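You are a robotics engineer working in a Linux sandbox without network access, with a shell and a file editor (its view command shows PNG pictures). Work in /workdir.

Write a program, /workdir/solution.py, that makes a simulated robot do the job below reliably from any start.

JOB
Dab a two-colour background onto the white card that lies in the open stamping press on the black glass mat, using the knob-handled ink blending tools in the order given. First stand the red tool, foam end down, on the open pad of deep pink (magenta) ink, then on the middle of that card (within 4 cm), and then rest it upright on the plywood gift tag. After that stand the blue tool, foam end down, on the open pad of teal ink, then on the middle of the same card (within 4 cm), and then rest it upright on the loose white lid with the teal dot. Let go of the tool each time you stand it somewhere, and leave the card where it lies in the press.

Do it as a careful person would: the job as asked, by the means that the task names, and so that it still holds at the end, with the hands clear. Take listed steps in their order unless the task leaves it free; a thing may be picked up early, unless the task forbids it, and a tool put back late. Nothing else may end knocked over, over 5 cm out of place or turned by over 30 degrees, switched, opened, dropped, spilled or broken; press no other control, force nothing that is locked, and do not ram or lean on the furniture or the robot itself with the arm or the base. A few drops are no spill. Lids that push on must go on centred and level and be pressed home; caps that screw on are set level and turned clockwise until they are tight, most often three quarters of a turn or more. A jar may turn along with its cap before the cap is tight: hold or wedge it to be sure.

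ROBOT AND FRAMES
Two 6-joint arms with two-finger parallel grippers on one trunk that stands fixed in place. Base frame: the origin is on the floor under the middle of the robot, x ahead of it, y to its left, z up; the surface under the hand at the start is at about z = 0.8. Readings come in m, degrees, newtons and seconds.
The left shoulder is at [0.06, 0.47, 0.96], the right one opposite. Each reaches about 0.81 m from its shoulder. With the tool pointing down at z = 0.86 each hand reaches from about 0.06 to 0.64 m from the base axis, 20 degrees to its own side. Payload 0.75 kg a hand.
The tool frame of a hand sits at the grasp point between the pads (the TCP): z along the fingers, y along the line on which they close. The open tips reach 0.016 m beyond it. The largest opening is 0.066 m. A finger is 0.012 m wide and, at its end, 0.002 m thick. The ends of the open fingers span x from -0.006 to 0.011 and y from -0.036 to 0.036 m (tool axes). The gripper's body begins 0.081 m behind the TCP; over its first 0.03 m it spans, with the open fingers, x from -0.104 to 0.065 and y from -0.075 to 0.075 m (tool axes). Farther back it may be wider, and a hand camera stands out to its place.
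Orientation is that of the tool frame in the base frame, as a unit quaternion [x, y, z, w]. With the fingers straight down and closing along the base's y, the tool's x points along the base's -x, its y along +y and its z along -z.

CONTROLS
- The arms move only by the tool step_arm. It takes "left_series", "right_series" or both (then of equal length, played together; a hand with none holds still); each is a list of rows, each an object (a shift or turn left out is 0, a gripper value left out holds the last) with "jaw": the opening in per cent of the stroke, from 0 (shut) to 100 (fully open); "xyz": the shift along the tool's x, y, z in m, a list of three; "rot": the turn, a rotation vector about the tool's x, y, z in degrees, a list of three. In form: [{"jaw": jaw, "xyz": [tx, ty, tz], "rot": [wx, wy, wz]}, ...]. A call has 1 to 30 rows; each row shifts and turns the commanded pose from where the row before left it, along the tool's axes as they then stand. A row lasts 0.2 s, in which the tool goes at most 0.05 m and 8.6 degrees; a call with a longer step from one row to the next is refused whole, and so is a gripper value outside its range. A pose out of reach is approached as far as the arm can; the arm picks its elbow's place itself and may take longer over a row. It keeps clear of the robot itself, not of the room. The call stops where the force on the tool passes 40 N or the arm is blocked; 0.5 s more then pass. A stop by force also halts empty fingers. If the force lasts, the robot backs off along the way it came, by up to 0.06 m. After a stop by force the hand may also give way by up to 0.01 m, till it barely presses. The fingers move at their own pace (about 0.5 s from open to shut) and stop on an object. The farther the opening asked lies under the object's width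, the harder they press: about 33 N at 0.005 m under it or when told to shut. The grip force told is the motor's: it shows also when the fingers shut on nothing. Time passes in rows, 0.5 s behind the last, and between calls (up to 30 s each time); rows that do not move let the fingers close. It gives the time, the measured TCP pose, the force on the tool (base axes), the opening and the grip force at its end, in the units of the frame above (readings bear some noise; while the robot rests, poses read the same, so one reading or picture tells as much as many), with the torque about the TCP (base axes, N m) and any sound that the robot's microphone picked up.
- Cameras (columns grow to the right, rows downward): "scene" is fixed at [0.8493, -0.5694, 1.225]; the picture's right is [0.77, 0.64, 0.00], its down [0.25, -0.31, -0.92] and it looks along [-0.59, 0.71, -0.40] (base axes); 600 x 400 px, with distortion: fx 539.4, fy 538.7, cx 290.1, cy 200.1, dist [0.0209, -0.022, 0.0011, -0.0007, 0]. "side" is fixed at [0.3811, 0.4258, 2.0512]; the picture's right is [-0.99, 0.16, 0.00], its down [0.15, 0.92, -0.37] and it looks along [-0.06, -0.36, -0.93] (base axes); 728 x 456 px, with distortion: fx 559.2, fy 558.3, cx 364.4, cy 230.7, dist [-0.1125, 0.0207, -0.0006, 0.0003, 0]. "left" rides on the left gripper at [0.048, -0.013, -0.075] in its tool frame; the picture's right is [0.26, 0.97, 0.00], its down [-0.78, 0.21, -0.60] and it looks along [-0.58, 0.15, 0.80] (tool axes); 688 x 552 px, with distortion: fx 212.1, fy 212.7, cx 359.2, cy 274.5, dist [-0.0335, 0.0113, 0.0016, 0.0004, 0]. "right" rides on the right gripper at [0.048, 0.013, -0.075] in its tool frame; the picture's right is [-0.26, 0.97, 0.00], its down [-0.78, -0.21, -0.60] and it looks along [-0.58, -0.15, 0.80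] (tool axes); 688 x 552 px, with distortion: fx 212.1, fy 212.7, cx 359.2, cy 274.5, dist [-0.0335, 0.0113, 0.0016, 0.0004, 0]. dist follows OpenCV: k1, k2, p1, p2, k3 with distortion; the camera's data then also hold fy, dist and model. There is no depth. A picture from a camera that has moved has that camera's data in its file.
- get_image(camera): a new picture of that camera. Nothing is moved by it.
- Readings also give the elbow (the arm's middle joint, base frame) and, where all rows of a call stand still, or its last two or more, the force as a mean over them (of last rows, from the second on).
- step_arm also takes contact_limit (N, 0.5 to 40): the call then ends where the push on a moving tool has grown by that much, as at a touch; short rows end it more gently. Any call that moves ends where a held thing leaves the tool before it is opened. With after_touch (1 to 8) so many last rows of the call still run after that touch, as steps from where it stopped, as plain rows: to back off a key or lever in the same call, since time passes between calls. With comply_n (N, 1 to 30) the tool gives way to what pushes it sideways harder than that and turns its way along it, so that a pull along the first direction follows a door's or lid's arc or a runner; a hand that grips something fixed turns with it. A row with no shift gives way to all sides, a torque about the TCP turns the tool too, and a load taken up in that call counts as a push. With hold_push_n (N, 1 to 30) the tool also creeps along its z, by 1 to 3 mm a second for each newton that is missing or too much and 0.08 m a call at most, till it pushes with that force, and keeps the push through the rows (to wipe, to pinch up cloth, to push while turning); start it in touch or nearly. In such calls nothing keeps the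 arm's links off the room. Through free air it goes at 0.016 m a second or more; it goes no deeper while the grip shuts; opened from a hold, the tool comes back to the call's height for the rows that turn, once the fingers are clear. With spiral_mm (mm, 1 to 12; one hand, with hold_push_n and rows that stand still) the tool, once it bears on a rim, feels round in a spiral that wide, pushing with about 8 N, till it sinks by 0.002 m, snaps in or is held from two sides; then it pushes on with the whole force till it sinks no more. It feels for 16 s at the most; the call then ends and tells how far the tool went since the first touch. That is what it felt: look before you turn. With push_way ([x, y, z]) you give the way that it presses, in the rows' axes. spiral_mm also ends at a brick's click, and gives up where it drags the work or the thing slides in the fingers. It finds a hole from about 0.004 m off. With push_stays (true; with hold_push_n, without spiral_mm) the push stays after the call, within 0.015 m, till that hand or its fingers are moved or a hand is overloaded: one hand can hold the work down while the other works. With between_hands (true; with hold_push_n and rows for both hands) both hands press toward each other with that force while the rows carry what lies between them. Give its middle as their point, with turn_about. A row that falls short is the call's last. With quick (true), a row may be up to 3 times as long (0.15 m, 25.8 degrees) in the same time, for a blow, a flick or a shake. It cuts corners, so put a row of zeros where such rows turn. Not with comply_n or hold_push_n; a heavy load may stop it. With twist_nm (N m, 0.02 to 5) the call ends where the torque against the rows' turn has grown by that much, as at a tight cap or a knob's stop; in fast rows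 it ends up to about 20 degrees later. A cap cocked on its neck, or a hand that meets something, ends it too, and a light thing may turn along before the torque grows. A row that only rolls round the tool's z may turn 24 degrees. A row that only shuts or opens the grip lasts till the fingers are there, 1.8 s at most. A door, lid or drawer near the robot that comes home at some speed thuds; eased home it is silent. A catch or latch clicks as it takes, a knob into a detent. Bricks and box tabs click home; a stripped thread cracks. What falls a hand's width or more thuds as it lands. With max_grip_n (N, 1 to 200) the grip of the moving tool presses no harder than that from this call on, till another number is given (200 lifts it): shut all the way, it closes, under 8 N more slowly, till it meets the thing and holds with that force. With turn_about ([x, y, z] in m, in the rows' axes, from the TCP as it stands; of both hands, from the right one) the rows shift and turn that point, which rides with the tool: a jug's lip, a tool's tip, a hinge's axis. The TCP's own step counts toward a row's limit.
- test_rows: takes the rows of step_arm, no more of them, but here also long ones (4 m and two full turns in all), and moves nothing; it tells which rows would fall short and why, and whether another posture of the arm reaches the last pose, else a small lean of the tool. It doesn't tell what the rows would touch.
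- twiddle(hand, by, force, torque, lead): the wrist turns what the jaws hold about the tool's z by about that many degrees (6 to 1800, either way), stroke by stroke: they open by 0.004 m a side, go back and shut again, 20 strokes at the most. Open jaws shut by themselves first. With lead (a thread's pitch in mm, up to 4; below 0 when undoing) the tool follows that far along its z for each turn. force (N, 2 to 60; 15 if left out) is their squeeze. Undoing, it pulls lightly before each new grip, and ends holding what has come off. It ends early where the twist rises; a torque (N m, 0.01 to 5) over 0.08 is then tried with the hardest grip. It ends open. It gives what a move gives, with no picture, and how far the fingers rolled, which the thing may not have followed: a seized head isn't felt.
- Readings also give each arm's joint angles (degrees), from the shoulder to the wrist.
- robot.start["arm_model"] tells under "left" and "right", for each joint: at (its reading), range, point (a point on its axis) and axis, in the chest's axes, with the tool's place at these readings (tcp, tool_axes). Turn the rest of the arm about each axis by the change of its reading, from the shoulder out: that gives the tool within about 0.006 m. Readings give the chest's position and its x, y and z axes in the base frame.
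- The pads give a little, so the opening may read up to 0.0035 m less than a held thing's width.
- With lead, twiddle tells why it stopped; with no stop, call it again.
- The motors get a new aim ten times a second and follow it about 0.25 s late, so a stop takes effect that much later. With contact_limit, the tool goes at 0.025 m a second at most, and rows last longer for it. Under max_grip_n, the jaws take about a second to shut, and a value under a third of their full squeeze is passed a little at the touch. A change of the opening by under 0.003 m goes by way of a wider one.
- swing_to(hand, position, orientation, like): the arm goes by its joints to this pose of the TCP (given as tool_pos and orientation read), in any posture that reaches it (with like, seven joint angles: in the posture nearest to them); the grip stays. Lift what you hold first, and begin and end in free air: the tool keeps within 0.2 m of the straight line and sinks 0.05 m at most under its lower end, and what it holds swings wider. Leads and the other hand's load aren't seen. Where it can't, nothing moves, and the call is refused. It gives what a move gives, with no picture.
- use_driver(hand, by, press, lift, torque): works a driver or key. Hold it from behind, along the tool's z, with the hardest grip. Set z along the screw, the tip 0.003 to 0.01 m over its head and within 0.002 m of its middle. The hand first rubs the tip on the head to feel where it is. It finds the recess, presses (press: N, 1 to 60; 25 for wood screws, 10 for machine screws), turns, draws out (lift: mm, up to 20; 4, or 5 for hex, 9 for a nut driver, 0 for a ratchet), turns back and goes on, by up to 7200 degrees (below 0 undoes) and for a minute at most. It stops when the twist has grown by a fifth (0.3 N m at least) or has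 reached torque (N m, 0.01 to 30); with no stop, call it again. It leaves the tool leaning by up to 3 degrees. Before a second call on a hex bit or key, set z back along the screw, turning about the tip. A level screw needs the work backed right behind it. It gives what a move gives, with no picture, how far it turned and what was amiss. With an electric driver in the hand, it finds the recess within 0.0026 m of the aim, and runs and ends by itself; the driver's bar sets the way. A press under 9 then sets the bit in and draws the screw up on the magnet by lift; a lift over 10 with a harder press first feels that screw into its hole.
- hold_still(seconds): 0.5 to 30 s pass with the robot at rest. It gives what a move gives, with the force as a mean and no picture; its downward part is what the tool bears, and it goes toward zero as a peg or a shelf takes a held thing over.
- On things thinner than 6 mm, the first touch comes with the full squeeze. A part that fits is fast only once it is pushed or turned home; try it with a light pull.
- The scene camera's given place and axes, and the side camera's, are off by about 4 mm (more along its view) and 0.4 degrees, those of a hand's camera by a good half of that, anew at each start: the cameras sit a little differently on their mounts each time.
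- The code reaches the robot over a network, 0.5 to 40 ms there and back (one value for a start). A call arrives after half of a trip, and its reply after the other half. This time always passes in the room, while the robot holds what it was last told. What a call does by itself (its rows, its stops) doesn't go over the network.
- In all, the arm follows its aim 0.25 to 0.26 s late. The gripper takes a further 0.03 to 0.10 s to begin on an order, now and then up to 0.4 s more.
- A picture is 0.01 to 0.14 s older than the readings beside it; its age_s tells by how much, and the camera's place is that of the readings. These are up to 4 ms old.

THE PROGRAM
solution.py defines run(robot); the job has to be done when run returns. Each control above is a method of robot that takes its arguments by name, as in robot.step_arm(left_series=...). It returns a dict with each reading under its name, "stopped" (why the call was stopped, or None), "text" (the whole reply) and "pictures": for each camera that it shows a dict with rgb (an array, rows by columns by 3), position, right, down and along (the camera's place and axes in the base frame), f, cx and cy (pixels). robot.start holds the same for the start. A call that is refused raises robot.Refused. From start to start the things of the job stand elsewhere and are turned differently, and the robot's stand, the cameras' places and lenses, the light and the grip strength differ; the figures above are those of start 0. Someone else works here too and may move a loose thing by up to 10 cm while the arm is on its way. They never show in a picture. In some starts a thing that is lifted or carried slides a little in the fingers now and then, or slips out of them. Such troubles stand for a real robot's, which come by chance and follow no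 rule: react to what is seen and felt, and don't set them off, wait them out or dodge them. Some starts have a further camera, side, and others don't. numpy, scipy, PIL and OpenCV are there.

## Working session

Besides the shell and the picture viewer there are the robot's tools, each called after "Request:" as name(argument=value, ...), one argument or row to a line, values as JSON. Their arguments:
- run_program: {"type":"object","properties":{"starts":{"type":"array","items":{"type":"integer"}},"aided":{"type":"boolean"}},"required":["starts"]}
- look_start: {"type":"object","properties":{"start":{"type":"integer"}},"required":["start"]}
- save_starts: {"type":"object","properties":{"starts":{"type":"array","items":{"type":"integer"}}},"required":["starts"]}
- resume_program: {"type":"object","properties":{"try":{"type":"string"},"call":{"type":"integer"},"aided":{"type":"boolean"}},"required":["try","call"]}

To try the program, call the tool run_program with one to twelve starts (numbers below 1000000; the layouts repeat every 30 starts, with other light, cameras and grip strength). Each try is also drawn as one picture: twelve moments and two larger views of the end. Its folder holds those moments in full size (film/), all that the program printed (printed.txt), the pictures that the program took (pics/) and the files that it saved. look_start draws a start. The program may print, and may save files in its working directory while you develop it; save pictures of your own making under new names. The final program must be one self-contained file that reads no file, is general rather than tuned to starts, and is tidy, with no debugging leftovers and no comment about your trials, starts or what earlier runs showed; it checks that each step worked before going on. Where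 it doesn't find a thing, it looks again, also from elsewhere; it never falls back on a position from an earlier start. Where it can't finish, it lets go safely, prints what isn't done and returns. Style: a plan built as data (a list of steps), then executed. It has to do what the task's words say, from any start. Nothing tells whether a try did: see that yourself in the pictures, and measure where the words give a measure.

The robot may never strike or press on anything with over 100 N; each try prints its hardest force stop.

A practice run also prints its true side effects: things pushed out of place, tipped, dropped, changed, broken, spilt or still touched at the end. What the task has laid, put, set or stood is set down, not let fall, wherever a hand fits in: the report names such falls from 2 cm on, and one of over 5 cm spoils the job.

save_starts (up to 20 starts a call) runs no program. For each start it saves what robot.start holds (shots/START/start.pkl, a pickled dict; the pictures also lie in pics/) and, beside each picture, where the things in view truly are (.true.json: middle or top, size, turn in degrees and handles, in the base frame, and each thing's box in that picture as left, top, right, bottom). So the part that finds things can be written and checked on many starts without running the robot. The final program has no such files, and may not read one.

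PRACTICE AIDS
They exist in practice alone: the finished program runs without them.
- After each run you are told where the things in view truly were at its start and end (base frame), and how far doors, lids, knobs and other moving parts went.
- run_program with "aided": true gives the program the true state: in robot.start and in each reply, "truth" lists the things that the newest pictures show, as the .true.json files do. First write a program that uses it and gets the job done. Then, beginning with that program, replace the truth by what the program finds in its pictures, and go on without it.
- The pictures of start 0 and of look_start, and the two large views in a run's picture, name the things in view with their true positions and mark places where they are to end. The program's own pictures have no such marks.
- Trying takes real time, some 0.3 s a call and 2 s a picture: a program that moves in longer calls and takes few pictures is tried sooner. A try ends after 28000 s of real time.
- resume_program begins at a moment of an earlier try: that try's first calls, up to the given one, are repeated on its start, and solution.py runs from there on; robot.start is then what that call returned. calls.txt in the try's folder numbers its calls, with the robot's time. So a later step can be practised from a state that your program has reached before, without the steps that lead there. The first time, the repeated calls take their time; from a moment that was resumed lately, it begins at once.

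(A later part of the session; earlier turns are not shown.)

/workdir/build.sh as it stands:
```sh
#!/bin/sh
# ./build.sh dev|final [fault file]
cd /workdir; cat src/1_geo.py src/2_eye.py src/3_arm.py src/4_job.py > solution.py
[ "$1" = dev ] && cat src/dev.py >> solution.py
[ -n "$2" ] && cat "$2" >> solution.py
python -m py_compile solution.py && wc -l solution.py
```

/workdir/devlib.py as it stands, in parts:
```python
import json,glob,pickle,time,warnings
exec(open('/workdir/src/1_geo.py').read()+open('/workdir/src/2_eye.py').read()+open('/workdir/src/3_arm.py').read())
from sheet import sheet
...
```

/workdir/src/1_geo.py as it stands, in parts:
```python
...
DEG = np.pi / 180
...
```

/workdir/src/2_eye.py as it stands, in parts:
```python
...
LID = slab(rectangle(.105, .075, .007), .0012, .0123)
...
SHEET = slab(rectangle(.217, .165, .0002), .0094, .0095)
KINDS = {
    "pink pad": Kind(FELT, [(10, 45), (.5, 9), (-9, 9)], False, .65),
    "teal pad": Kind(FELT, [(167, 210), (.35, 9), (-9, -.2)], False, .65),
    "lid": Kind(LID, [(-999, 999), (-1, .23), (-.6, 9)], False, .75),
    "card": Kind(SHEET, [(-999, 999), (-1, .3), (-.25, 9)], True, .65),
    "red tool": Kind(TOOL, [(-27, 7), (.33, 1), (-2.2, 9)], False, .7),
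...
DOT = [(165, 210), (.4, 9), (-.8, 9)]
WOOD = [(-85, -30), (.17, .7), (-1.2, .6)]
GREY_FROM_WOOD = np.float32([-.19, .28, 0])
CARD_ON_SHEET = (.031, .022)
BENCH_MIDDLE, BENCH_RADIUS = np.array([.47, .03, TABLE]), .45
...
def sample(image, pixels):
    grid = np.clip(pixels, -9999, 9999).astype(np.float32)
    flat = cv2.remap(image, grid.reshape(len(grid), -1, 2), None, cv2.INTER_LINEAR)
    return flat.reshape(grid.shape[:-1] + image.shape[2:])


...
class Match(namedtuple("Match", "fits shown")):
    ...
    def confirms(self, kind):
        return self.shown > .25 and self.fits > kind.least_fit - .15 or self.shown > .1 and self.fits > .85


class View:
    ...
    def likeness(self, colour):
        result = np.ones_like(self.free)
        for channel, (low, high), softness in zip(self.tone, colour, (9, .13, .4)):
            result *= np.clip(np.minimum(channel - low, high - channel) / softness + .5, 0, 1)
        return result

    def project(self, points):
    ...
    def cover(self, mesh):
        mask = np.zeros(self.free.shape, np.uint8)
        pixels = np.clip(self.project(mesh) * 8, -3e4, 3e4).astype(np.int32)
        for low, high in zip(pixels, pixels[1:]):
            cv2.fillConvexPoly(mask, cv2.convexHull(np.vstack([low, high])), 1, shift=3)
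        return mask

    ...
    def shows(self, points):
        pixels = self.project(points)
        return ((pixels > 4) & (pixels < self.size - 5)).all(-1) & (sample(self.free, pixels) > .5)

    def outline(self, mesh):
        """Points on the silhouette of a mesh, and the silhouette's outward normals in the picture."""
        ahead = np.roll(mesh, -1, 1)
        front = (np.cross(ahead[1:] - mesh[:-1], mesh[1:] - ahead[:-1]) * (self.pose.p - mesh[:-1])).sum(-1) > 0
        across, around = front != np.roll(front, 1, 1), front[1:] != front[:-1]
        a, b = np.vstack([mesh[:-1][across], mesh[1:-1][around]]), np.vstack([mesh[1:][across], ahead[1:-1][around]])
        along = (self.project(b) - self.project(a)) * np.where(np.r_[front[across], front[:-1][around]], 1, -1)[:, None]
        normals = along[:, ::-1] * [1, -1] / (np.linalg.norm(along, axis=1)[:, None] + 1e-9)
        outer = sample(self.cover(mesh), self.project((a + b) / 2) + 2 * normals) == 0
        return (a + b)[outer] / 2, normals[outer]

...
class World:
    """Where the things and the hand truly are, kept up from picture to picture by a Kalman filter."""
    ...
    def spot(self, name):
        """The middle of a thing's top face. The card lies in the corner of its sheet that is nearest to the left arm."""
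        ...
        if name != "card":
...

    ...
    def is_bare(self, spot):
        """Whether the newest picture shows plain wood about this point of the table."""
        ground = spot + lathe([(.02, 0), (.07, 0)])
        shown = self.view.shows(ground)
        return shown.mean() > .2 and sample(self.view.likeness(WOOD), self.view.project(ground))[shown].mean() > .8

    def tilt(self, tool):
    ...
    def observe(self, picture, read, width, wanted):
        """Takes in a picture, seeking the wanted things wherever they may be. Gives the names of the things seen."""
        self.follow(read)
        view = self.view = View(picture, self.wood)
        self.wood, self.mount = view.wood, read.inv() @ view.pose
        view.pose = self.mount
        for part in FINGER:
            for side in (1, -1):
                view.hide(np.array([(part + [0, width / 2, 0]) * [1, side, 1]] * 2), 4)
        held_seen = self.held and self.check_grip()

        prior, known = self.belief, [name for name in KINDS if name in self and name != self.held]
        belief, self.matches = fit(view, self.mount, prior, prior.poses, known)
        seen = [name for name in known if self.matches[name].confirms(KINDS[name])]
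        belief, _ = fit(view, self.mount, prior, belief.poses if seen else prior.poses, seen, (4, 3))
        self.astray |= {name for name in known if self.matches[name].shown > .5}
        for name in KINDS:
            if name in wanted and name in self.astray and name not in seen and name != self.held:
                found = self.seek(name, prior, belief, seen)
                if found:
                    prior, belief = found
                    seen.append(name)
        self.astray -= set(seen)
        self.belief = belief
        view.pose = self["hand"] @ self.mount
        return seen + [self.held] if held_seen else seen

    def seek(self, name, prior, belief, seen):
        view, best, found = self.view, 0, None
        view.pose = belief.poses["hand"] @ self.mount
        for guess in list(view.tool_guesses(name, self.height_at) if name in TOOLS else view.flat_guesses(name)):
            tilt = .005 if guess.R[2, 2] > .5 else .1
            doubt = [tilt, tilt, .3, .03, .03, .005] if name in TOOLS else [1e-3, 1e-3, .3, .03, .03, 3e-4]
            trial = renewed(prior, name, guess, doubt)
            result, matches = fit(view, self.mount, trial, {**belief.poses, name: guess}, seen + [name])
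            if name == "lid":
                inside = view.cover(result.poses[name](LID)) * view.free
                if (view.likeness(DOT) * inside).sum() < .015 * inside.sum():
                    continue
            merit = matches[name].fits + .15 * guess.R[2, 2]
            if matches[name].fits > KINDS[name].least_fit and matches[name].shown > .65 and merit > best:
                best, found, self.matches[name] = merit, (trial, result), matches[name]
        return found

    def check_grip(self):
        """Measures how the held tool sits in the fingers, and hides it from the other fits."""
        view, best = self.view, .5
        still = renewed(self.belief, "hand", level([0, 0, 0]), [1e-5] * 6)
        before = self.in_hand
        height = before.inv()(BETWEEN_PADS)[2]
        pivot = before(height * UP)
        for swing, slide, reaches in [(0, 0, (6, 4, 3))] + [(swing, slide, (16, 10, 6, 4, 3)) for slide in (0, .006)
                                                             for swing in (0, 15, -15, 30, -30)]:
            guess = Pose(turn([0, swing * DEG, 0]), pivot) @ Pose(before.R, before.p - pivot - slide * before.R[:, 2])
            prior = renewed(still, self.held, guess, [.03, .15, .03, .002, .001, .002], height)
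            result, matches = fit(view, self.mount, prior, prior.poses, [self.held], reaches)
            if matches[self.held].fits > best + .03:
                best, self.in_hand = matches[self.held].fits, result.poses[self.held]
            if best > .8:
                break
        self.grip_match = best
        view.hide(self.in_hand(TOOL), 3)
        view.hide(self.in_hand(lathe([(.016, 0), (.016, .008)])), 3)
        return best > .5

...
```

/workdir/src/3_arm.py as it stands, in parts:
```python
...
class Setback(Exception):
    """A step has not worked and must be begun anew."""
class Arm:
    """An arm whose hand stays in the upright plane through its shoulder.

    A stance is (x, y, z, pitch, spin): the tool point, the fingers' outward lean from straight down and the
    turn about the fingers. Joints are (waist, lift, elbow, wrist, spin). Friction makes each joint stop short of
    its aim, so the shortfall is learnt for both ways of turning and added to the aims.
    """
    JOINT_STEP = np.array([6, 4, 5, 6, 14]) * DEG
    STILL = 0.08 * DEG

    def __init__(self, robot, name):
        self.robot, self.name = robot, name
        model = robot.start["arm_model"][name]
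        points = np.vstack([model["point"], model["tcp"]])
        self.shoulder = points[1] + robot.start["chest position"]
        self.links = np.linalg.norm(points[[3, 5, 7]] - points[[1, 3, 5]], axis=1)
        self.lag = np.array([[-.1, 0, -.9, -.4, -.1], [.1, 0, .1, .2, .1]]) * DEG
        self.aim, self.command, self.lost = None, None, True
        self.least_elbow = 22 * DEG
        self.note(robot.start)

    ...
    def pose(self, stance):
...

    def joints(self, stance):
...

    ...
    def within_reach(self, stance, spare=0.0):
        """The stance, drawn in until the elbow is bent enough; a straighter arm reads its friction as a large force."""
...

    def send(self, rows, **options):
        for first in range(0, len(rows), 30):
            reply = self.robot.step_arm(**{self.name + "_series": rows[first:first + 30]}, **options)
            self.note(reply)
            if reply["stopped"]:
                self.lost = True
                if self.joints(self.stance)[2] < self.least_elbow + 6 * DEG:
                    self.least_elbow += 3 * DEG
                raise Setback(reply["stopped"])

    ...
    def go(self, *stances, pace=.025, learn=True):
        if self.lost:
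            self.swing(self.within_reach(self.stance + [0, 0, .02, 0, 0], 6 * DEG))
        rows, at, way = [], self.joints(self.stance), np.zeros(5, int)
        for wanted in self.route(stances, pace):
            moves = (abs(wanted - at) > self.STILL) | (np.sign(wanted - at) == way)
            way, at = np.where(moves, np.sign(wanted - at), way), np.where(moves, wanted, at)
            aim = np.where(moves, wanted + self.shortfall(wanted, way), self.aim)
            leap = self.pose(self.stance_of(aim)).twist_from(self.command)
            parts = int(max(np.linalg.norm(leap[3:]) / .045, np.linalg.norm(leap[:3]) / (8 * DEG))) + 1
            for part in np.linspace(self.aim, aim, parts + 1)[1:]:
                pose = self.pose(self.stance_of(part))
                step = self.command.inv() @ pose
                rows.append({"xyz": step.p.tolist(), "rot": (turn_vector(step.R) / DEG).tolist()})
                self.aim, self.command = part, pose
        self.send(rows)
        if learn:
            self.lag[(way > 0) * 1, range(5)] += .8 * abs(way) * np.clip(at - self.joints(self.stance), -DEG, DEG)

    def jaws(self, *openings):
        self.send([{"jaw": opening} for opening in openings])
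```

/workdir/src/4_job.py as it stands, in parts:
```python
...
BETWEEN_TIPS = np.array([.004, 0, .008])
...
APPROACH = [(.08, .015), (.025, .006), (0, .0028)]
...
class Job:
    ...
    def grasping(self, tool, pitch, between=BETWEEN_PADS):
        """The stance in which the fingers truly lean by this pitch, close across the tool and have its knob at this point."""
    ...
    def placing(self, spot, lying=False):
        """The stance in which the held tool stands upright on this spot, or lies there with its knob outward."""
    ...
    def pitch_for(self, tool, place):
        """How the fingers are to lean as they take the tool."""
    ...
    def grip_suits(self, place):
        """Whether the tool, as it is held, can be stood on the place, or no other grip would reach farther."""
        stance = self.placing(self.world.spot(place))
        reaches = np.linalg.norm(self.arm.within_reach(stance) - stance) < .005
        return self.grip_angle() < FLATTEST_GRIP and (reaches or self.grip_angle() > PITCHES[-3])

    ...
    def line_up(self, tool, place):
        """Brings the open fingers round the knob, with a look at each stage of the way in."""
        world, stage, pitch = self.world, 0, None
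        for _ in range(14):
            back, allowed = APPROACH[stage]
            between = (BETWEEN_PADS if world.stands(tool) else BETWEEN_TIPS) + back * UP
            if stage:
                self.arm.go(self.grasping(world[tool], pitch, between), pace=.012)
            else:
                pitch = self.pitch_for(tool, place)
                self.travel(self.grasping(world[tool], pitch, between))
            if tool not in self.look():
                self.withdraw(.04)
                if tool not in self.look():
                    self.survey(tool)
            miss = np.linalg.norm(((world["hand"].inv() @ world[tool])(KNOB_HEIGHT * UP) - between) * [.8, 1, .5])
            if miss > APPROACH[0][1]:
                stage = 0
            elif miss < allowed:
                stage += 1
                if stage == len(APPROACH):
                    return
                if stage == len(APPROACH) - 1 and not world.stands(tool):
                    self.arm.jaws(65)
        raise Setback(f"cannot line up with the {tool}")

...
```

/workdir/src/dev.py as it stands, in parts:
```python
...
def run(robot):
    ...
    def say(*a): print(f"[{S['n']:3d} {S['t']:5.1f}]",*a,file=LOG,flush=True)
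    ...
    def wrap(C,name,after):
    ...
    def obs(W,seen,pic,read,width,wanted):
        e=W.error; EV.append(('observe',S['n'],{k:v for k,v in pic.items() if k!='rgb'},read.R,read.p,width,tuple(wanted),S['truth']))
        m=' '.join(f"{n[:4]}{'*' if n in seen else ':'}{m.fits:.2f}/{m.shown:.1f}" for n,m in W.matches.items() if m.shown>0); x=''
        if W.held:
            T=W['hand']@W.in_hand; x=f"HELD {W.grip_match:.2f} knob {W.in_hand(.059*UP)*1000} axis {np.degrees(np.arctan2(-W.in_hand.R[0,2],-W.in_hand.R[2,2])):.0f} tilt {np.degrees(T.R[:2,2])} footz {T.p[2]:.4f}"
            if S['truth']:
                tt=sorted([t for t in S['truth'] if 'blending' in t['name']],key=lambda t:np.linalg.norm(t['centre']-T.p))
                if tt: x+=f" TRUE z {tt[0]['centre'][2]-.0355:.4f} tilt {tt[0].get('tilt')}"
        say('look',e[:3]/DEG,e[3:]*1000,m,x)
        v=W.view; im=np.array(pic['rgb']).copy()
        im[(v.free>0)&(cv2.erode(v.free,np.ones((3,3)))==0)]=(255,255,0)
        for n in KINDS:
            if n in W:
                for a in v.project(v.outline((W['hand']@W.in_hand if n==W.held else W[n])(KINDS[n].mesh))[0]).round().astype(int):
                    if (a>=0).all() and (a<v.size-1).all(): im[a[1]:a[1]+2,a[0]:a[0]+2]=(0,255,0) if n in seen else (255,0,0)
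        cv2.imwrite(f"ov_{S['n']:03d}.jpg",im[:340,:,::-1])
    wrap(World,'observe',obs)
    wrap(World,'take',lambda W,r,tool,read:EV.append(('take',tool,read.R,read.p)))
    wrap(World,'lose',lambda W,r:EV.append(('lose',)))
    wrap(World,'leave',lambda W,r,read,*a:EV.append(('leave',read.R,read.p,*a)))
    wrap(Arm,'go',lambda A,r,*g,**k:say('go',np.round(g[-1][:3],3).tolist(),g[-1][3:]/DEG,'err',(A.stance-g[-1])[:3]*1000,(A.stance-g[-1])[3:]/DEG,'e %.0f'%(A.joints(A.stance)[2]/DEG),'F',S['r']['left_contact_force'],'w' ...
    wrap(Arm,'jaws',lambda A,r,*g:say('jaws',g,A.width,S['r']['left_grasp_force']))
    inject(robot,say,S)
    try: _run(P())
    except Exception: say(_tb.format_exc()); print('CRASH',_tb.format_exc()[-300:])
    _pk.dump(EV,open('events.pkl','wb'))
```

```bash
cd /workdir; cp -r src v/src_015; python - <<'E'
import re
def sub(f,a,b):
    s=open(f).read(); assert s.count(a)==1,(f,a,s.count(a)); open(f,'w').write(s.replace(a,b))
f='src/2_eye.py'
sub(f,'''CARD_ON_SHEET =''','''ON_LID = np.vstack([LID[2] * [scale, scale, 1] for scale in np.linspace(.1, .9, 9)])
ROUND_SHEET = np.vstack([SHEET[2] * [scale, scale, 1] for scale in (1.17, 1.33)])
CARD_ON_SHEET =''')
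sub(f,'''    def outline(self, mesh):''','''    def share(self, colour, points):
        """The share of this colour among those of the points that the picture shows."""
        shown = self.shows(points)
        return sample(self.likeness(colour), self.project(points))[shown].sum() / max(shown.sum(), 1)

    def is_genuine(self, name, pose):
        """Tells things from their look-alikes: the lid has a teal dot, and the card's sheet has the press round it, not wood."""
        if name == "lid":
            return self.share(DOT, pose(ON_LID)) > .015
        return name != "card" or self.share(WOOD, pose(ROUND_SHEET)) < .04

    def outline(self, mesh):''')
sub(f,'''        shown = self.view.shows(ground)
        return shown.mean() > .2 and sample(self.view.likeness(WOOD), self.view.project(ground))[shown].mean() > .8
''','''        return self.view.shows(ground).mean() > .2 and self.view.share(WOOD, ground) > .8
''')
sub(f,'''        belief, self.matches = fit(view, self.mount, prior, prior.poses, known)
        seen = [name for name in known if self.matches[name].confirms(KINDS[name])]
        belief, _ = fit(view, self.mount, prior, belief.poses if seen else prior.poses, seen, (4, 3))
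        self.astray |= {name for name in known if self.matches[name].shown > .5}
        for name in KINDS:
            if name in wanted and name in self.astray and name not in seen and name != self.held:
                found = self.seek(name, prior, belief, seen)
                if found:
                    prior, belief = found
                    seen.append(name)
        self.astray -= set(seen)
        self.belief = belief
        view.pose = self["hand"] @ self.mount
        return seen + [self.held] if held_seen else seen

    def seek(self, name, prior, belief, seen):
        view, best, found = self.view, 0, None
        view.pose = belief.poses["hand"] @ self.mount
''','''        belief, matches = fit(view, self.mount, prior, prior.poses, known)
        seen = [name for name in known if matches[name].confirms(KINDS[name])]
        belief, _ = fit(view, self.mount, prior, belief.poses if seen else prior.poses, seen, (4, 3))
        self.astray |= {name for name in known if matches[name].shown > .5}
        for name in KINDS:
            to_beat = matches[name].fits + .15 if name in seen else 0
            if name in wanted and name in self.astray and name != self.held and to_beat < .9:
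                others = [other for other in seen if other != name]
                found = self.seek(name, prior, belief, others, to_beat)
                if found:
                    (prior, belief), seen = found, others + [name]
        self.astray -= set(seen)
        self.belief = belief
        view.pose = self["hand"] @ self.mount
        return seen + [self.held] if held_seen else seen

    def seek(self, name, prior, belief, seen, to_beat):
        """Seeks a thing all over the picture. Gives the beliefs before and after fitting the best find, or None."""
        view, best, found = self.view, 0, None
        view.pose = belief.poses["hand"] @ self.mount
''')
sub(f,'''            if name == "lid":
                inside = view.cover(result.poses[name](LID)) * view.free
                if (view.likeness(DOT) * inside).sum() < .015 * inside.sum():
                    continue
            merit = matches[name].fits + .15 * guess.R[2, 2]
            if matches[name].fits > KINDS[name].least_fit and matches[name].shown > .65 and merit > best:
                best, found, self.matches[name] = merit, (trial, result), matches[name]
''','''            fits, shown = matches[name]
            merit = fits + .15 * guess.R[2, 2]
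            if (fits > max(KINDS[name].least_fit, to_beat) and shown > .65 and merit > best
                    and view.is_genuine(name, result.poses[name])):
                best, found = merit, (trial, result)
''')
sub(f,'''        self.grip_match = best
''','')
f='src/3_arm.py'
sub(f,'''        self.lag = np.array([[-.1, 0, -.9, -.4, -.1], [.1, 0, .1, .2, .1]]) * DEG
''','''        self.lag = self.USUAL_LAG.copy()
''')
sub(f,'''    STILL = 0.08 * DEG
''','''    STILL = 0.08 * DEG
    USUAL_LAG = np.array([[-.1, 0, -.9, -.4, -.1], [.1, 0, .1, .2, .1]]) * DEG
''')
sub(f,'''np.clip(at - self.joints(self.stance), -DEG, DEG)
''','''np.clip(at - self.joints(self.stance), -DEG, DEG)
            self.lag = np.clip(self.lag, self.USUAL_LAG - 1.5 * DEG, self.USUAL_LAG + 1.5 * DEG)
''')
sub(f,'''    def send(self''','''    def reaches(self, stance):
        return np.linalg.norm(self.within_reach(stance) - stance) < .005

    def send(self''')
f='src/4_job.py'
sub(f,'''        stance = self.placing(self.world.spot(place))
        reaches = np.linalg.norm(self.arm.within_reach(stance) - stance) < .005
''','''        reaches = self.arm.reaches(self.placing(self.world.spot(place)))
''')
sub(f,'''        world, stage, pitch = self.world, 0, None
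''','''        world, stage, pitch, repeats = self.world, 0, None, 0
''')
sub(f,'''                pitch = self.pitch_for(tool, place)
''','''                pitch = self.pitch_for(tool, place)
                if not self.arm.reaches(self.grasping(world[tool], pitch, BETWEEN_TIPS)):
                    raise Setback(f"the {tool} is out of reach")
''')
sub(f,'''            if miss > APPROACH[0][1]:
                stage = 0
            elif miss < allowed:
                stage += 1
''','''            if miss > APPROACH[0][1]:
                stage = 0
            elif miss > allowed + .0005 * repeats:
                repeats += 1
            else:
                stage, repeats = stage + 1, 0
''')
# dev helpers: recover the matches for logs
open('src/devmatch.py','w').write('''
_fit=fit; _LAST={}
def fit(view,mount,prior,poses,names,*a):
    r=_fit(view,mount,prior,poses,names,*a); _LAST.setdefault('calls',[]).append(r); return r
_obs,_seek,_grip=World.observe,World.seek,World.check_grip
def _check(W):
    _LAST['calls']=[]; r=_grip(W); W.grip_match=max(m[W.held].fits for _,m in _LAST['calls']); _LAST['calls']=[]; return r
def _sk(W,name,*a):
    r=_seek(W,name,*a)
    if r: W.found[name]=[m for b,m in _LAST['calls'] if b is r[1]][0][name]
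    return r
def _observe(W,*a):
    _LAST['calls']=[]; W.found={}; r=_obs(W,*a); W.matches={**_LAST['calls'][0][1],**W.found}; return r
World.observe,World.seek,World.check_grip=_observe,_sk,_check
''')
sub('devlib.py',"+open('/workdir/src/3_arm.py').read())","+open('/workdir/src/3_arm.py').read()+open('/workdir/src/devmatch.py').read())")
sub('build.sh','cat src/dev.py','cat src/devmatch.py src/dev.py')
sub('src/dev.py',"""        say('look',e[:3]/DEG,e[3:]*1000,m,x)""","""        say('look',e[:3]/DEG,e[3:]*1000,m,x,'FOUND '+','.join(W.found) if W.found else '')""")
sub('src/dev.py',"""    wrap(Arm,'jaws',""","""    wrap(Job,'let_go',lambda J,r:say('lag',((J.arm.lag-J.arm.USUAL_LAG)/DEG).ravel()))
    wrap(Arm,'jaws',""")
E
export OMP_NUM_THREADS=1; for n in card lid; do python t6.py $n 012 013 014 015; echo; done; python t2.py
```

```text
start0 ['-', '0.95/0.9']; start1 ['-', '0.89/1.0']; start2 ['-', '0.88/0.8']; start10 ['-', '0.92/1.0']; start3 ['-', '0.92/0.8']; start4 ['-', '0.96/0.8']; start5 ['-', '0.92/1.0']; start6 ['-', '0.93/0.8']; start7 ['-', '0.82/0.9']; start8 ['-', '0.86/0.8']; start9 ['-', '0.91/0.8']; start11 ['-', '0.86/1.0']; start12 ['-', '0.94/0.9']; start13 ['-', '0.74/1.0']; start14 ['-', '0.78/0.9']; start15 ['-', '0.92/0.9']; start18 ['-', '0.80/0.9']; start23 ['-', '0.83/0.8']; start5 ['-', '0.91/1.0']; start16 ['-', '0.94/0.8']; start17 ['-', '0.93/0.8']; start19 ['-', '0.95/1.0']; start20 ['-']; 
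start0 ['-', '-', '1.00/0.9']; start1 ['-', '1.00/0.8']; start2 ['-', '-', '1.00/0.8']; start10 ['1.00/0.7']; start3 ['-', '-', '1.00/0.8']; start4 ['-']; start5 ['0.97/0.8']; start6 ['-', '-', '1.00/0.8']; start7 ['-', '1.00/1.0', '1.00/1.0']; start8 ['-', '-', '1.00/0.9', '-', '-', '1.00/1.0']; start9 ['-', '-', '1.00/0.8']; start11 ['1.00/0.8']; start12 ['-', '-', '1.00/0.7']; start13 ['1.00/0.7']; start14 ['-', '1.00/0.8', '1.00/0.8']; start15 ['-', '-', '-', '-', '-', '0.98/1.0']; start18 ['-', '1.00/1.0', '1.00/1.0']; start23 ['-', '1.00/0.7']; start5 ['0.98/0.8']; start16 ['-', '-', '1.00/1.0']; start17 ['-', '1.00/0.8']; start19 ['-', '-', '1.00/1.0']; start20 ['-', '1.00/0.8']; 
pink pad ok [79. 95. 99.] 26 ['13l WRONG 0.78/0.9 d0.43']
teal pad ok [86. 98. 99.] 54 []
lid ok [100. 100. 100.] 52 []
card ok [79. 86. 94.] 27 []
red tool ok [71. 88. 94.] 40 ['13l MISS 0.00/0.0 d0.29', '22r WRONG 0.88/0.7 d0.36']
blue tool ok [ 84.  88. 100.] 50 []
tag ok [ 93.  98. 100.] 59 []
```

View /workdir/v/a.png

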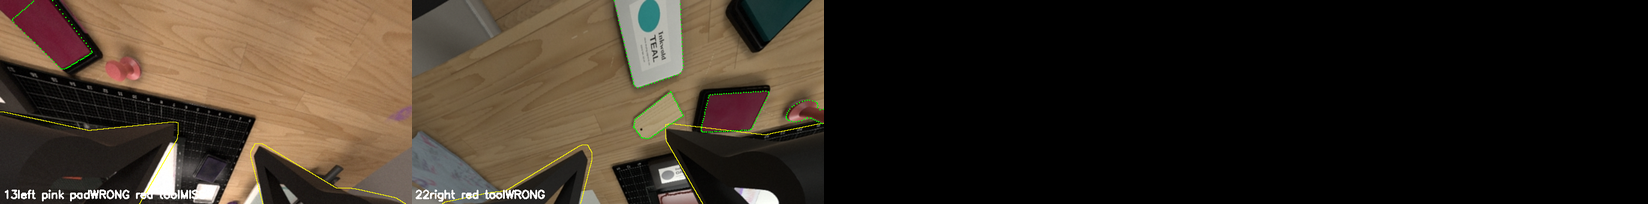

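```bash
cd /workdir; ./build.sh dev
```

```text
996 solution.py
```

Request:
run_program(
  starts=[21,22,24,25,26,27,28,29],
)

```text
start 21: the program ran to its end; ended at 166 s after 128 calls; force stops 0; side effects: none; picture: runs/016_start21/film.png
truly, at the start (base frame, m): ink blending tool middle [0.416, 0.127, 0.835], turned -83.0 degrees; pink ink pad middle [0.411, 0.035, 0.809], turned 59.0 degrees; card panel middle [0.667, 0.184, 0.81], its own corners [[0.596, 0.236, 0.81], [0.598, 0.127, 0.81], [0.739, 0.131, 0.81], [0.737, 0.24, 0.81]], 100% lying open; plywood gift tag middle [0.416, -0.1, 0.801], turned -45.0 degrees; ink blending tool middle [0.301, 0.195, 0.835], turned -4.0 degrees; teal ink pad middle [0.266, 0.066, 0.809], turned 178.0 degrees; teal ink pad lid middle [0.3, -0.08, 0.806], turned -90.0 degrees; grey ink pad lid middle [0.529, -0.072, 0.82], turned 2.0 degrees; grey ink pad middle [0.529, -0.072, 0.814], turned 2.0 degrees; lilac ink pad middle [0.659, 0.346, 0.814], turned -105.0 degrees; masking tape strip middle [0.642, 0.076, 0.813], turned -90.0 degrees; stamping press middle [0.698, 0.16, 0.812], turned -90.0 degrees; scrap paper sheet middle [0.698, 0.162, 0.809], its own corners [[0.589, 0.244, 0.809], [0.59, 0.079, 0.809], [0.807, 0.08, 0.809], [0.806, 0.245, 0.809]], 100% lying open; glass craft mat middle [0.708, 0.106, 0.802], turned -90.0 degrees; lilac ink pad lid middle [0.778, 0.355, 0.811], turned -91.0 degrees
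truly, at the end (base frame, m): ink blending tool middle [0.416, -0.102, 0.838], turned -87.0 degrees; pink ink pad middle [0.411, 0.035, 0.809], turned 59.0 degrees; card panel middle [0.667, 0.183, 0.81], its own corners [[0.595, 0.236, 0.81], [0.598, 0.127, 0.81], [0.739, 0.131, 0.81], [0.736, 0.24, 0.81]], 100% lying open; plywood gift tag middle [0.416, -0.1, 0.801], turned -45.0 degrees; ink blending tool middle [0.301, -0.08, 0.848], turned -16.0 degrees; teal ink pad middle [0.266, 0.066, 0.809], turned 178.0 degrees; teal ink pad lid middle [0.3, -0.08, 0.806], turned -90.0 degrees; grey ink pad lid middle [0.529, -0.072, 0.82], turned 2.0 degrees; cleaning cloth middle [0.405, -0.674, 0.803], its own corners [[0.296, -0.577, 0.803], [0.305, -0.772, 0.803], [0.501, -0.764, 0.806], [0.493, -0.57, 0.803]], 100% lying open; grey ink pad middle [0.529, -0.072, 0.814], turned 2.0 degrees; masking tape strip middle [0.642, 0.076, 0.813], turned -90.0 degrees; scrap paper sheet middle [0.698, 0.162, 0.809], its own corners [[0.588, 0.244, 0.809], [0.59, 0.078, 0.809], [0.807, 0.08, 0.809], [0.806, 0.246, 0.809]], 100% lying open; stamping press middle [0.698, 0.16, 0.812], turned -90.0 degrees; lilac ink pad middle [0.659, 0.346, 0.814], turned -105.0 degrees; glass craft mat middle [0.708, 0.106, 0.802], turned -90.0 degrees
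truly, parts that move: stamping press lid turns from 0 (shut) to 181 (open) degrees: 181 at the start, 181 to 181 on the way, 181 at the end

start 22: the program ran to its end; ended at 179 s after 131 calls; force stops 0; side effects: none; picture: runs/016_start22/film.png
truly, at the start (base frame, m): ink blending tool middle [0.461, 0.089, 0.835], turned 69.0 degrees; pink ink pad middle [0.431, -0.022, 0.809], turned -12.0 degrees; card panel middle [0.667, 0.134, 0.81], its own corners [[0.596, 0.187, 0.81], [0.598, 0.078, 0.81], [0.739, 0.081, 0.81], [0.737, 0.19, 0.81]], 100% lying open; plywood gift tag middle [0.411, -0.142, 0.801], turned 112.0 degrees; ink blending tool middle [0.324, 0.164, 0.835], turned 43.0 degrees; teal ink pad middle [0.3, 0.024, 0.809], turned -141.0 degrees; teal ink pad lid middle [0.3, -0.13, 0.806], turned -90.0 degrees; grey ink pad lid middle [0.529, -0.122, 0.82], turned 2.0 degrees; grey ink pad middle [0.529, -0.122, 0.814], turned 2.0 degrees; background stamp middle [0.67, -0.113, 0.817], turned -89.0 degrees; spare card panel middle [0.62, -0.4, 0.8], its own corners [[0.553, -0.342, 0.8], [0.547, -0.45, 0.8], [0.687, -0.458, 0.8], [0.693, -0.35, 0.8]], 100% lying open; stamping press lid middle [0.699, -0.096, 0.812], turned to 181.0 degrees (shut 0.0, open 181.0); foam pad middle [0.699, -0.105, 0.807], its own corners [[0.586, -0.027, 0.807], [0.594, -0.193, 0.806], [0.812, -0.182, 0.807], [0.804, -0.017, 0.807]], 100% lying open; masking tape strip middle [0.642, 0.026, 0.813], turned -90.0 degrees; lilac ink pad middle [0.659, 0.296, 0.814], turned -105.0 degrees; glass craft mat middle [0.708, 0.056, 0.802], turned -90.0 degrees
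truly, at the end (base frame, m): ink blending tool middle [0.411, -0.143, 0.838], turned 51.0 degrees; pink ink pad middle [0.431, -0.022, 0.809], turned -13.0 degrees; card panel middle [0.668, 0.134, 0.81], its own corners [[0.596, 0.187, 0.81], [0.599, 0.078, 0.81], [0.739, 0.081, 0.81], [0.737, 0.19, 0.81]], 100% lying open; plywood gift tag middle [0.411, -0.142, 0.801], turned 111.0 degrees; ink blending tool middle [0.302, -0.132, 0.848], turned 21.0 degrees; teal ink pad middle [0.3, 0.024, 0.809], turned -141.0 degrees; teal ink pad lid middle [0.3, -0.13, 0.806], turned -90.0 degrees; masking tape strip middle [0.642, 0.026, 0.813], turned -90.0 degrees; cleaning cloth middle [0.405, -0.724, 0.803], its own corners [[0.296, -0.627, 0.803], [0.305, -0.822, 0.803], [0.502, -0.814, 0.806], [0.493, -0.62, 0.803]], 100% lying open; lilac ink pad middle [0.659, 0.296, 0.814], turned -105.0 degrees; grey ink pad lid middle [0.529, -0.122, 0.82], turned 2.0 degrees; grey ink pad middle [0.529, -0.122, 0.814], turned 2.0 degrees; stamping press middle [0.698, 0.11, 0.812], turned -90.0 degrees; scrap paper sheet middle [0.698, 0.112, 0.809], its own corners [[0.589, 0.194, 0.809], [0.59, 0.029, 0.809], [0.808, 0.03, 0.809], [0.806, 0.196, 0.809]], 100% lying open; glass craft mat middle [0.708, 0.057, 0.802], turned -90.0 degrees
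truly, parts that move: stamping press lid turns from 0 (shut) to 181 (open) degrees: 181 at the start, 181 to 181 on the way, 181 at the end

start 24: the program ran to its end; ended at 175 s after 130 calls; force stops 0; side effects: none; picture: runs/016_start24/film.png
truly, at the start (base frame, m): ink blending tool middle [0.425, 0.15, 0.835], turned -90.0 degrees; pink ink pad middle [0.425, 0.067, 0.809], turned -106.0 degrees; card panel middle [0.667, 0.134, 0.81], its own corners [[0.596, 0.187, 0.81], [0.598, 0.078, 0.81], [0.739, 0.081, 0.81], [0.737, 0.19, 0.81]], 100% lying open; plywood gift tag middle [0.427, -0.061, 0.801], turned 136.0 degrees; ink blending tool middle [0.357, 0.174, 0.835], turned 45.0 degrees; teal ink pad middle [0.266, 0.028, 0.809], turned -168.0 degrees; teal ink pad lid middle [0.3, -0.13, 0.806], turned -90.0 degrees; grey ink pad lid middle [0.529, -0.122, 0.82], turned 2.0 degrees; grey ink pad middle [0.529, -0.122, 0.814], turned 2.0 degrees; background stamp middle [0.67, -0.113, 0.817], turned -89.0 degrees; masking tape strip middle [0.642, 0.026, 0.813], turned -90.0 degrees; lilac ink pad middle [0.659, 0.296, 0.814], turned -105.0 degrees; stamping press lid middle [0.699, -0.096, 0.812], turned to 181.0 degrees (shut 0.0, open 181.0); foam pad middle [0.699, -0.105, 0.807], its own corners [[0.586, -0.027, 0.807], [0.594, -0.193, 0.806], [0.812, -0.182, 0.807], [0.804, -0.017, 0.807]], 100% lying open; stamping press middle [0.698, 0.11, 0.812], turned -90.0 degrees; scrap paper sheet middle [0.698, 0.112, 0.809], its own corners [[0.589, 0.194, 0.809], [0.59, 0.029, 0.809], [0.807, 0.03, 0.809], [0.806, 0.196, 0.809]], 100% lying open
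truly, at the end (base frame, m): ink blending tool middle [0.429, -0.061, 0.838], turned -103.0 degrees; pink ink pad middle [0.425, 0.067, 0.809], turned -106.0 degrees; card panel middle [0.668, 0.134, 0.81], its own corners [[0.596, 0.187, 0.81], [0.598, 0.078, 0.81], [0.739, 0.081, 0.81], [0.737, 0.19, 0.81]], 100% lying open; plywood gift tag middle [0.427, -0.061, 0.801], turned 136.0 degrees; ink blending tool middle [0.302, -0.132, 0.848], turned 16.0 degrees; teal ink pad middle [0.266, 0.028, 0.809], turned -168.0 degrees; teal ink pad lid middle [0.3, -0.13, 0.806], turned -90.0 degrees; masking tape strip middle [0.642, 0.026, 0.813], turned -90.0 degrees; lilac ink pad middle [0.659, 0.296, 0.814], turned -105.0 degrees; cleaning cloth middle [0.405, -0.724, 0.803], its own corners [[0.296, -0.627, 0.803], [0.305, -0.822, 0.803], [0.502, -0.814, 0.806], [0.493, -0.62, 0.803]], 100% lying open; grey ink pad lid middle [0.529, -0.122, 0.82], turned 2.0 degrees; grey ink pad middle [0.529, -0.122, 0.814], turned 2.0 degrees; stamping press middle [0.698, 0.11, 0.812], turned -90.0 degrees; scrap paper sheet middle [0.698, 0.113, 0.809], its own corners [[0.589, 0.195, 0.809], [0.59, 0.029, 0.809], [0.807, 0.031, 0.809], [0.806, 0.196, 0.809]], 100% lying open; glass craft mat middle [0.708, 0.057, 0.802], turned -90.0 degrees
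truly, parts that move: stamping press lid turns from 0 (shut) to 181 (open) degrees: 181 at the start, 181 to 181 on the way, 181 at the end

start 25: the program ran to its end; ended at 182 s after 131 calls; force stops 0; side effects: none; picture: runs/016_start25/film.png
truly, at the start (base frame, m): ink blending tool middle [0.38, 0.143, 0.835], turned -138.0 degrees; pink ink pad middle [0.444, 0.035, 0.809], turned 11.0 degrees; card panel middle [0.667, 0.134, 0.81], its own corners [[0.596, 0.186, 0.81], [0.598, 0.077, 0.81], [0.739, 0.081, 0.81], [0.737, 0.19, 0.81]], 100% lying open; plywood gift tag middle [0.419, -0.173, 0.801], turned -36.0 degrees; ink blending tool middle [0.273, 0.139, 0.835], turned -81.0 degrees; teal ink pad middle [0.272, -0.025, 0.809], turned -90.0 degrees; teal ink pad lid middle [0.3, -0.13, 0.806], turned -90.0 degrees; grey ink pad lid middle [0.529, -0.122, 0.82], turned 2.0 degrees; grey ink pad middle [0.529, -0.122, 0.814], turned 2.0 degrees
truly, at the end (base frame, m): ink blending tool middle [0.42, -0.175, 0.838], turned -154.0 degrees; pink ink pad middle [0.444, 0.035, 0.809], turned 11.0 degrees; card panel middle [0.667, 0.134, 0.81], its own corners [[0.596, 0.187, 0.81], [0.598, 0.078, 0.81], [0.739, 0.081, 0.81], [0.737, 0.19, 0.81]], 100% lying open; plywood gift tag middle [0.419, -0.173, 0.801], turned -36.0 degrees; ink blending tool middle [0.3, -0.13, 0.848], turned -82.0 degrees; teal ink pad middle [0.272, -0.025, 0.809], turned -90.0 degrees; teal ink pad lid middle [0.3, -0.13, 0.806], turned -90.0 degrees; masking tape strip middle [0.642, 0.026, 0.813], turned -90.0 degrees; lilac ink pad middle [0.659, 0.296, 0.814], turned -105.0 degrees; cleaning cloth middle [0.405, -0.724, 0.803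], its own corners [[0.296, -0.627, 0.803], [0.305, -0.822, 0.803], [0.501, -0.814, 0.806], [0.493, -0.62, 0.803]], 100% lying open; grey ink pad lid middle [0.529, -0.122, 0.82], turned 2.0 degrees; grey ink pad middle [0.529, -0.122, 0.814], turned 2.0 degrees; stamping press middle [0.698, 0.11, 0.812], turned -90.0 degrees; scrap paper sheet middle [0.698, 0.112, 0.809], its own corners [[0.589, 0.195, 0.809], [0.59, 0.029, 0.809], [0.807, 0.03, 0.809], [0.806, 0.196, 0.809]], 100% lying open; glass craft mat middle [0.708, 0.056, 0.802], turned -90.0 degrees
truly, parts that move: stamping press lid turns from 0 (shut) to 181 (open) degrees: 181 at the start, 181 to 181 on the way, 181 at the end

start 26: the program ran to its end; ended at 171 s after 130 calls; force stops 0; side effects: none; picture: runs/016_start26/film.png
truly, at the start (base frame, m): ink blending tool middle [0.407, 0.236, 0.835], turned 96.0 degrees; pink ink pad middle [0.432, 0.126, 0.809], turned 23.0 degrees; card panel middle [0.667, 0.184, 0.81], its own corners [[0.596, 0.237, 0.81], [0.598, 0.128, 0.81], [0.739, 0.131, 0.81], [0.737, 0.24, 0.81]], 100% lying open; plywood gift tag middle [0.366, -0.196, 0.801], turned 164.0 degrees; ink blending tool middle [0.312, 0.251, 0.835], turned -11.0 degrees; teal ink pad middle [0.288, 0.097, 0.809], turned -12.0 degrees; teal ink pad lid middle [0.3, -0.08, 0.806], turned -90.0 degrees; grey ink pad lid middle [0.529, -0.072, 0.82], turned 2.0 degrees; grey ink pad middle [0.529, -0.072, 0.814], turned 2.0 degrees; lilac ink pad middle [0.659, 0.346, 0.814], turned -105.0 degrees; background stamp middle [0.67, -0.063, 0.817], turned -89.0 degrees; masking tape strip middle [0.642, 0.076, 0.813], turned -90.0 degrees; stamping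 press lid middle [0.699, -0.046, 0.812], turned to 181.0 degrees (shut 0.0, open 181.0); foam pad middle [0.699, -0.055, 0.807], its own corners [[0.586, 0.023, 0.807], [0.594, -0.143, 0.806], [0.812, -0.132, 0.807], [0.804, 0.033, 0.807]], 100% lying open; stamping press middle [0.698, 0.16, 0.812], turned -90.0 degrees; scrap paper sheet middle [0.698, 0.162, 0.809], its own corners [[0.589, 0.244, 0.809], [0.59, 0.079, 0.809], [0.807, 0.08, 0.809], [0.806, 0.246, 0.809]], 100% lying open
truly, at the end (base frame, m): ink blending tool middle [0.366, -0.199, 0.838], turned 63.0 degrees; pink ink pad middle [0.432, 0.126, 0.809], turned 23.0 degrees; card panel middle [0.668, 0.184, 0.81], its own corners [[0.596, 0.237, 0.81], [0.599, 0.128, 0.81], [0.74, 0.131, 0.81], [0.737, 0.24, 0.81]], 100% lying open; plywood gift tag middle [0.366, -0.196, 0.801], turned 164.0 degrees; ink blending tool middle [0.302, -0.081, 0.848], turned -34.0 degrees; teal ink pad middle [0.288, 0.097, 0.809], turned -12.0 degrees; teal ink pad lid middle [0.3, -0.08, 0.806], turned -90.0 degrees; grey ink pad lid middle [0.529, -0.072, 0.82], turned 2.0 degrees; cleaning cloth middle [0.405, -0.674, 0.803], its own corners [[0.296, -0.577, 0.803], [0.305, -0.772, 0.803], [0.502, -0.764, 0.806], [0.493, -0.57, 0.803]], 100% lying open; grey ink pad middle [0.529, -0.072, 0.814], turned 2.0 degrees; masking tape strip middle [0.642, 0.076, 0.813], turned -90.0 degrees; stamping press middle [0.698, 0.16, 0.812], turned -90.0 degrees; scrap paper sheet middle [0.698, 0.163, 0.809], its own corners [[0.589, 0.245, 0.809], [0.59, 0.079, 0.809], [0.808, 0.08, 0.809], [0.807, 0.246, 0.809]], 100% lying open; lilac ink pad middle [0.659, 0.346, 0.814], turned -105.0 degrees; glass craft mat middle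 [0.708, 0.107, 0.802], turned -90.0 degrees
truly, parts that move: stamping press lid turns from 0 (shut) to 181 (open) degrees: 181 at the start, 181 to 181 on the way, 181 at the end; tools drawer slides from 0 (shut) to 340 (open) mm: 0 at the start, 0 to 0 on the way, 0 at the end

start 27: the program ran to its end; ended at 179 s after 130 calls; force stops 0; side effects: none; picture: runs/016_start27/film.png
truly, at the start (base frame, m): ink blending tool middle [0.493, 0.24, 0.835], turned -120.0 degrees; pink ink pad middle [0.464, 0.083, 0.809], turned -109.0 degrees; card panel middle [0.717, 0.184, 0.81], its own corners [[0.646, 0.236, 0.81], [0.648, 0.127, 0.81], [0.789, 0.131, 0.81], [0.787, 0.24, 0.81]], 100% lying open; plywood gift tag middle [0.467, -0.113, 0.801], turned 66.0 degrees; ink blending tool middle [0.313, 0.223, 0.835], turned 7.0 degrees; teal ink pad middle [0.34, 0.04, 0.809], turned 172.0 degrees; teal ink pad lid middle [0.35, -0.08, 0.806], turned -90.0 degrees; grey ink pad lid middle [0.579, -0.072, 0.82], turned 2.0 degrees; grey ink pad middle [0.579, -0.072, 0.814], turned 2.0 degrees
truly, at the end (base frame, m): ink blending tool middle [0.468, -0.115, 0.838], turned -147.0 degrees; pink ink pad middle [0.464, 0.083, 0.809], turned -109.0 degrees; card panel middle [0.718, 0.184, 0.81], its own corners [[0.646, 0.237, 0.81], [0.648, 0.128, 0.81], [0.789, 0.131, 0.81], [0.787, 0.24, 0.81]], 100% lying open; plywood gift tag middle [0.467, -0.113, 0.801], turned 66.0 degrees; ink blending tool middle [0.351, -0.082, 0.848], turned -10.0 degrees; teal ink pad middle [0.34, 0.04, 0.809], turned 172.0 degrees; teal ink pad lid middle [0.35, -0.08, 0.806], turned -90.0 degrees; grey ink pad lid middle [0.579, -0.072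, 0.82], turned 2.0 degrees; cleaning cloth middle [0.455, -0.674, 0.803], its own corners [[0.346, -0.577, 0.803], [0.355, -0.772, 0.803], [0.551, -0.764, 0.806], [0.543, -0.57, 0.803]], 100% lying open; grey ink pad middle [0.579, -0.072, 0.814], turned 2.0 degrees; masking tape strip middle [0.692, 0.076, 0.813], turned -90.0 degrees
truly, parts that move: stamping press lid turns from 0 (shut) to 181 (open) degrees: 181 at the start, 181 to 181 on the way, 181 at the end

start 28: the program ran to its end; ended at 170 s after 127 calls; force stops 0; side effects: none; picture: runs/016_start28/film.png
truly, at the start (base frame, m): ink blending tool middle [0.41, 0.181, 0.835], turned 43.0 degrees; pink ink pad middle [0.425, 0.093, 0.809], turned 82.0 degrees; card panel middle [0.667, 0.184, 0.81], its own corners [[0.596, 0.237, 0.81], [0.598, 0.128, 0.81], [0.739, 0.131, 0.81], [0.737, 0.24, 0.81]], 100% lying open; plywood gift tag middle [0.419, -0.093, 0.801], turned -180.0 degrees; ink blending tool middle [0.306, 0.212, 0.835], turned -8.0 degrees; teal ink pad middle [0.288, 0.114, 0.809], turned -92.0 degrees; teal ink pad lid middle [0.3, -0.08, 0.806], turned -90.0 degrees; grey ink pad lid middle [0.529, -0.072, 0.82], turned 2.0 degrees; grey ink pad middle [0.529, -0.072, 0.814], turned 2.0 degrees; background stamp middle [0.67, -0.063, 0.817], turned -89.0 degrees; masking tape strip middle [0.642, 0.076, 0.813], turned -90.0 degrees; stamping press lid middle [0.699, -0.046, 0.812], turned to 181.0 degrees (shut 0.0, open 181.0); foam pad middle [0.699, -0.055, 0.807], its own corners [[0.586, 0.023, 0.807], [0.594, -0.143, 0.806], [0.812, -0.132, 0.807], [0.804, 0.033, 0.807]], 100% lying open; lilac ink pad middle [0.659, 0.346, 0.814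], turned -105.0 degrees; glass craft mat middle [0.708, 0.106, 0.802], turned -90.0 degrees; spare card panel middle [0.62, -0.35, 0.8], its own corners [[0.553, -0.292, 0.8], [0.547, -0.4, 0.8], [0.687, -0.408, 0.8], [0.693, -0.3, 0.8]], 100% lying open
truly, at the end (base frame, m): ink blending tool middle [0.42, -0.093, 0.838], turned 22.0 degrees; pink ink pad middle [0.425, 0.093, 0.809], turned 82.0 degrees; card panel middle [0.668, 0.184, 0.81], its own corners [[0.596, 0.237, 0.81], [0.598, 0.128, 0.81], [0.739, 0.131, 0.81], [0.737, 0.24, 0.81]], 100% lying open; plywood gift tag middle [0.419, -0.093, 0.801], turned -179.0 degrees; ink blending tool middle [0.301, -0.082, 0.848], turned -18.0 degrees; teal ink pad middle [0.288, 0.114, 0.809], turned -92.0 degrees; teal ink pad lid middle [0.3, -0.08, 0.806], turned -90.0 degrees; grey ink pad lid middle [0.529, -0.072, 0.82], turned 2.0 degrees; cleaning cloth middle [0.405, -0.674, 0.803], its own corners [[0.296, -0.577, 0.803], [0.305, -0.772, 0.803], [0.502, -0.764, 0.806], [0.493, -0.57, 0.803]], 100% lying open; grey ink pad middle [0.529, -0.072, 0.814], turned 2.0 degrees; masking tape strip middle [0.642, 0.076, 0.813], turned -90.0 degrees; stamping press middle [0.698, 0.16, 0.812], turned -90.0 degrees; scrap paper sheet middle [0.698, 0.163, 0.809], its own corners [[0.589, 0.245, 0.809], [0.59, 0.079, 0.809], [0.807, 0.08, 0.809], [0.806, 0.246, 0.809]], 100% lying open; lilac ink pad middle [0.659, 0.346, 0.814], turned -105.0 degrees; glass craft mat middle [0.708, 0.107, 0.802], turned -90.0 degrees; background stamp middle [0.67, -0.063, 0.817], turned -89.0 degrees
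truly, parts that move: stamping press lid turns from 0 (shut) to 181 (open) degrees: 181 at the start, 181 to 181 on the way, 181 at the end

start 29: the program ran to its end; ended at 180 s after 131 calls; force stops 0; side effects: none; picture: runs/016_start29/film.png
truly, at the start (base frame, m): ink blending tool middle [0.496, 0.246, 0.835], turned 21.0 degrees; pink ink pad middle [0.446, 0.101, 0.809], turned 8.0 degrees; card panel middle [0.717, 0.234, 0.81], its own corners [[0.646, 0.287, 0.81], [0.648, 0.178, 0.81], [0.789, 0.181, 0.81], [0.787, 0.29, 0.81]], 100% lying open; plywood gift tag middle [0.47, -0.04, 0.801], turned 58.0 degrees; ink blending tool middle [0.379, 0.26, 0.835], turned 69.0 degrees; teal ink pad middle [0.33, 0.155, 0.809], turned -100.0 degrees; teal ink pad lid middle [0.35, -0.03, 0.806], turned -90.0 degrees; grey ink pad lid middle [0.579, -0.022, 0.82], turned 2.0 degrees; grey ink pad middle [0.579, -0.022, 0.814], turned 2.0 degrees; masking tape strip middle [0.692, 0.126, 0.813], turned -90.0 degrees; background stamp middle [0.72, -0.013, 0.817], turned -89.0 degrees; lilac ink pad middle [0.709, 0.396, 0.814], turned -105.0 degrees; stamping press lid middle [0.749, 0.004, 0.812], turned to 181.0 degrees (shut 0.0, open 181.0); foam pad middle [0.749, -0.005, 0.807], its own corners [[0.636, 0.073, 0.807], [0.644, -0.093, 0.806], [0.862, -0.082, 0.807], [0.854, 0.083, 0.807]], 100% lying open
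truly, at the end (base frame, m): ink blending tool middle [0.47, -0.042, 0.838], turned -7.0 degrees; pink ink pad middle [0.446, 0.101, 0.809], turned 8.0 degrees; card panel middle [0.718, 0.234, 0.81], its own corners [[0.646, 0.287, 0.81], [0.648, 0.178, 0.81], [0.789, 0.181, 0.81], [0.787, 0.29, 0.81]], 100% lying open; plywood gift tag middle [0.47, -0.04, 0.801], turned 58.0 degrees; ink blending tool middle [0.351, -0.036, 0.848], turned 44.0 degrees; teal ink pad middle [0.33, 0.155, 0.809], turned -100.0 degrees; teal ink pad lid middle [0.35, -0.03, 0.806], turned -90.0 degrees; grey ink pad lid middle [0.579, -0.022, 0.82], turned 2.0 degrees; grey ink pad middle [0.579, -0.022, 0.814], turned 2.0 degrees; cleaning cloth middle [0.455, -0.624, 0.803], its own corners [[0.346, -0.527, 0.803], [0.355, -0.722, 0.803], [0.552, -0.714, 0.806], [0.543, -0.52, 0.803]], 100% lying open; masking tape strip middle [0.692, 0.126, 0.813], turned -90.0 degrees
truly, parts that move: stamping press lid turns from 0 (shut) to 181 (open) degrees: 181 at the start, 181 to 181 on the way, 181 at the end
```

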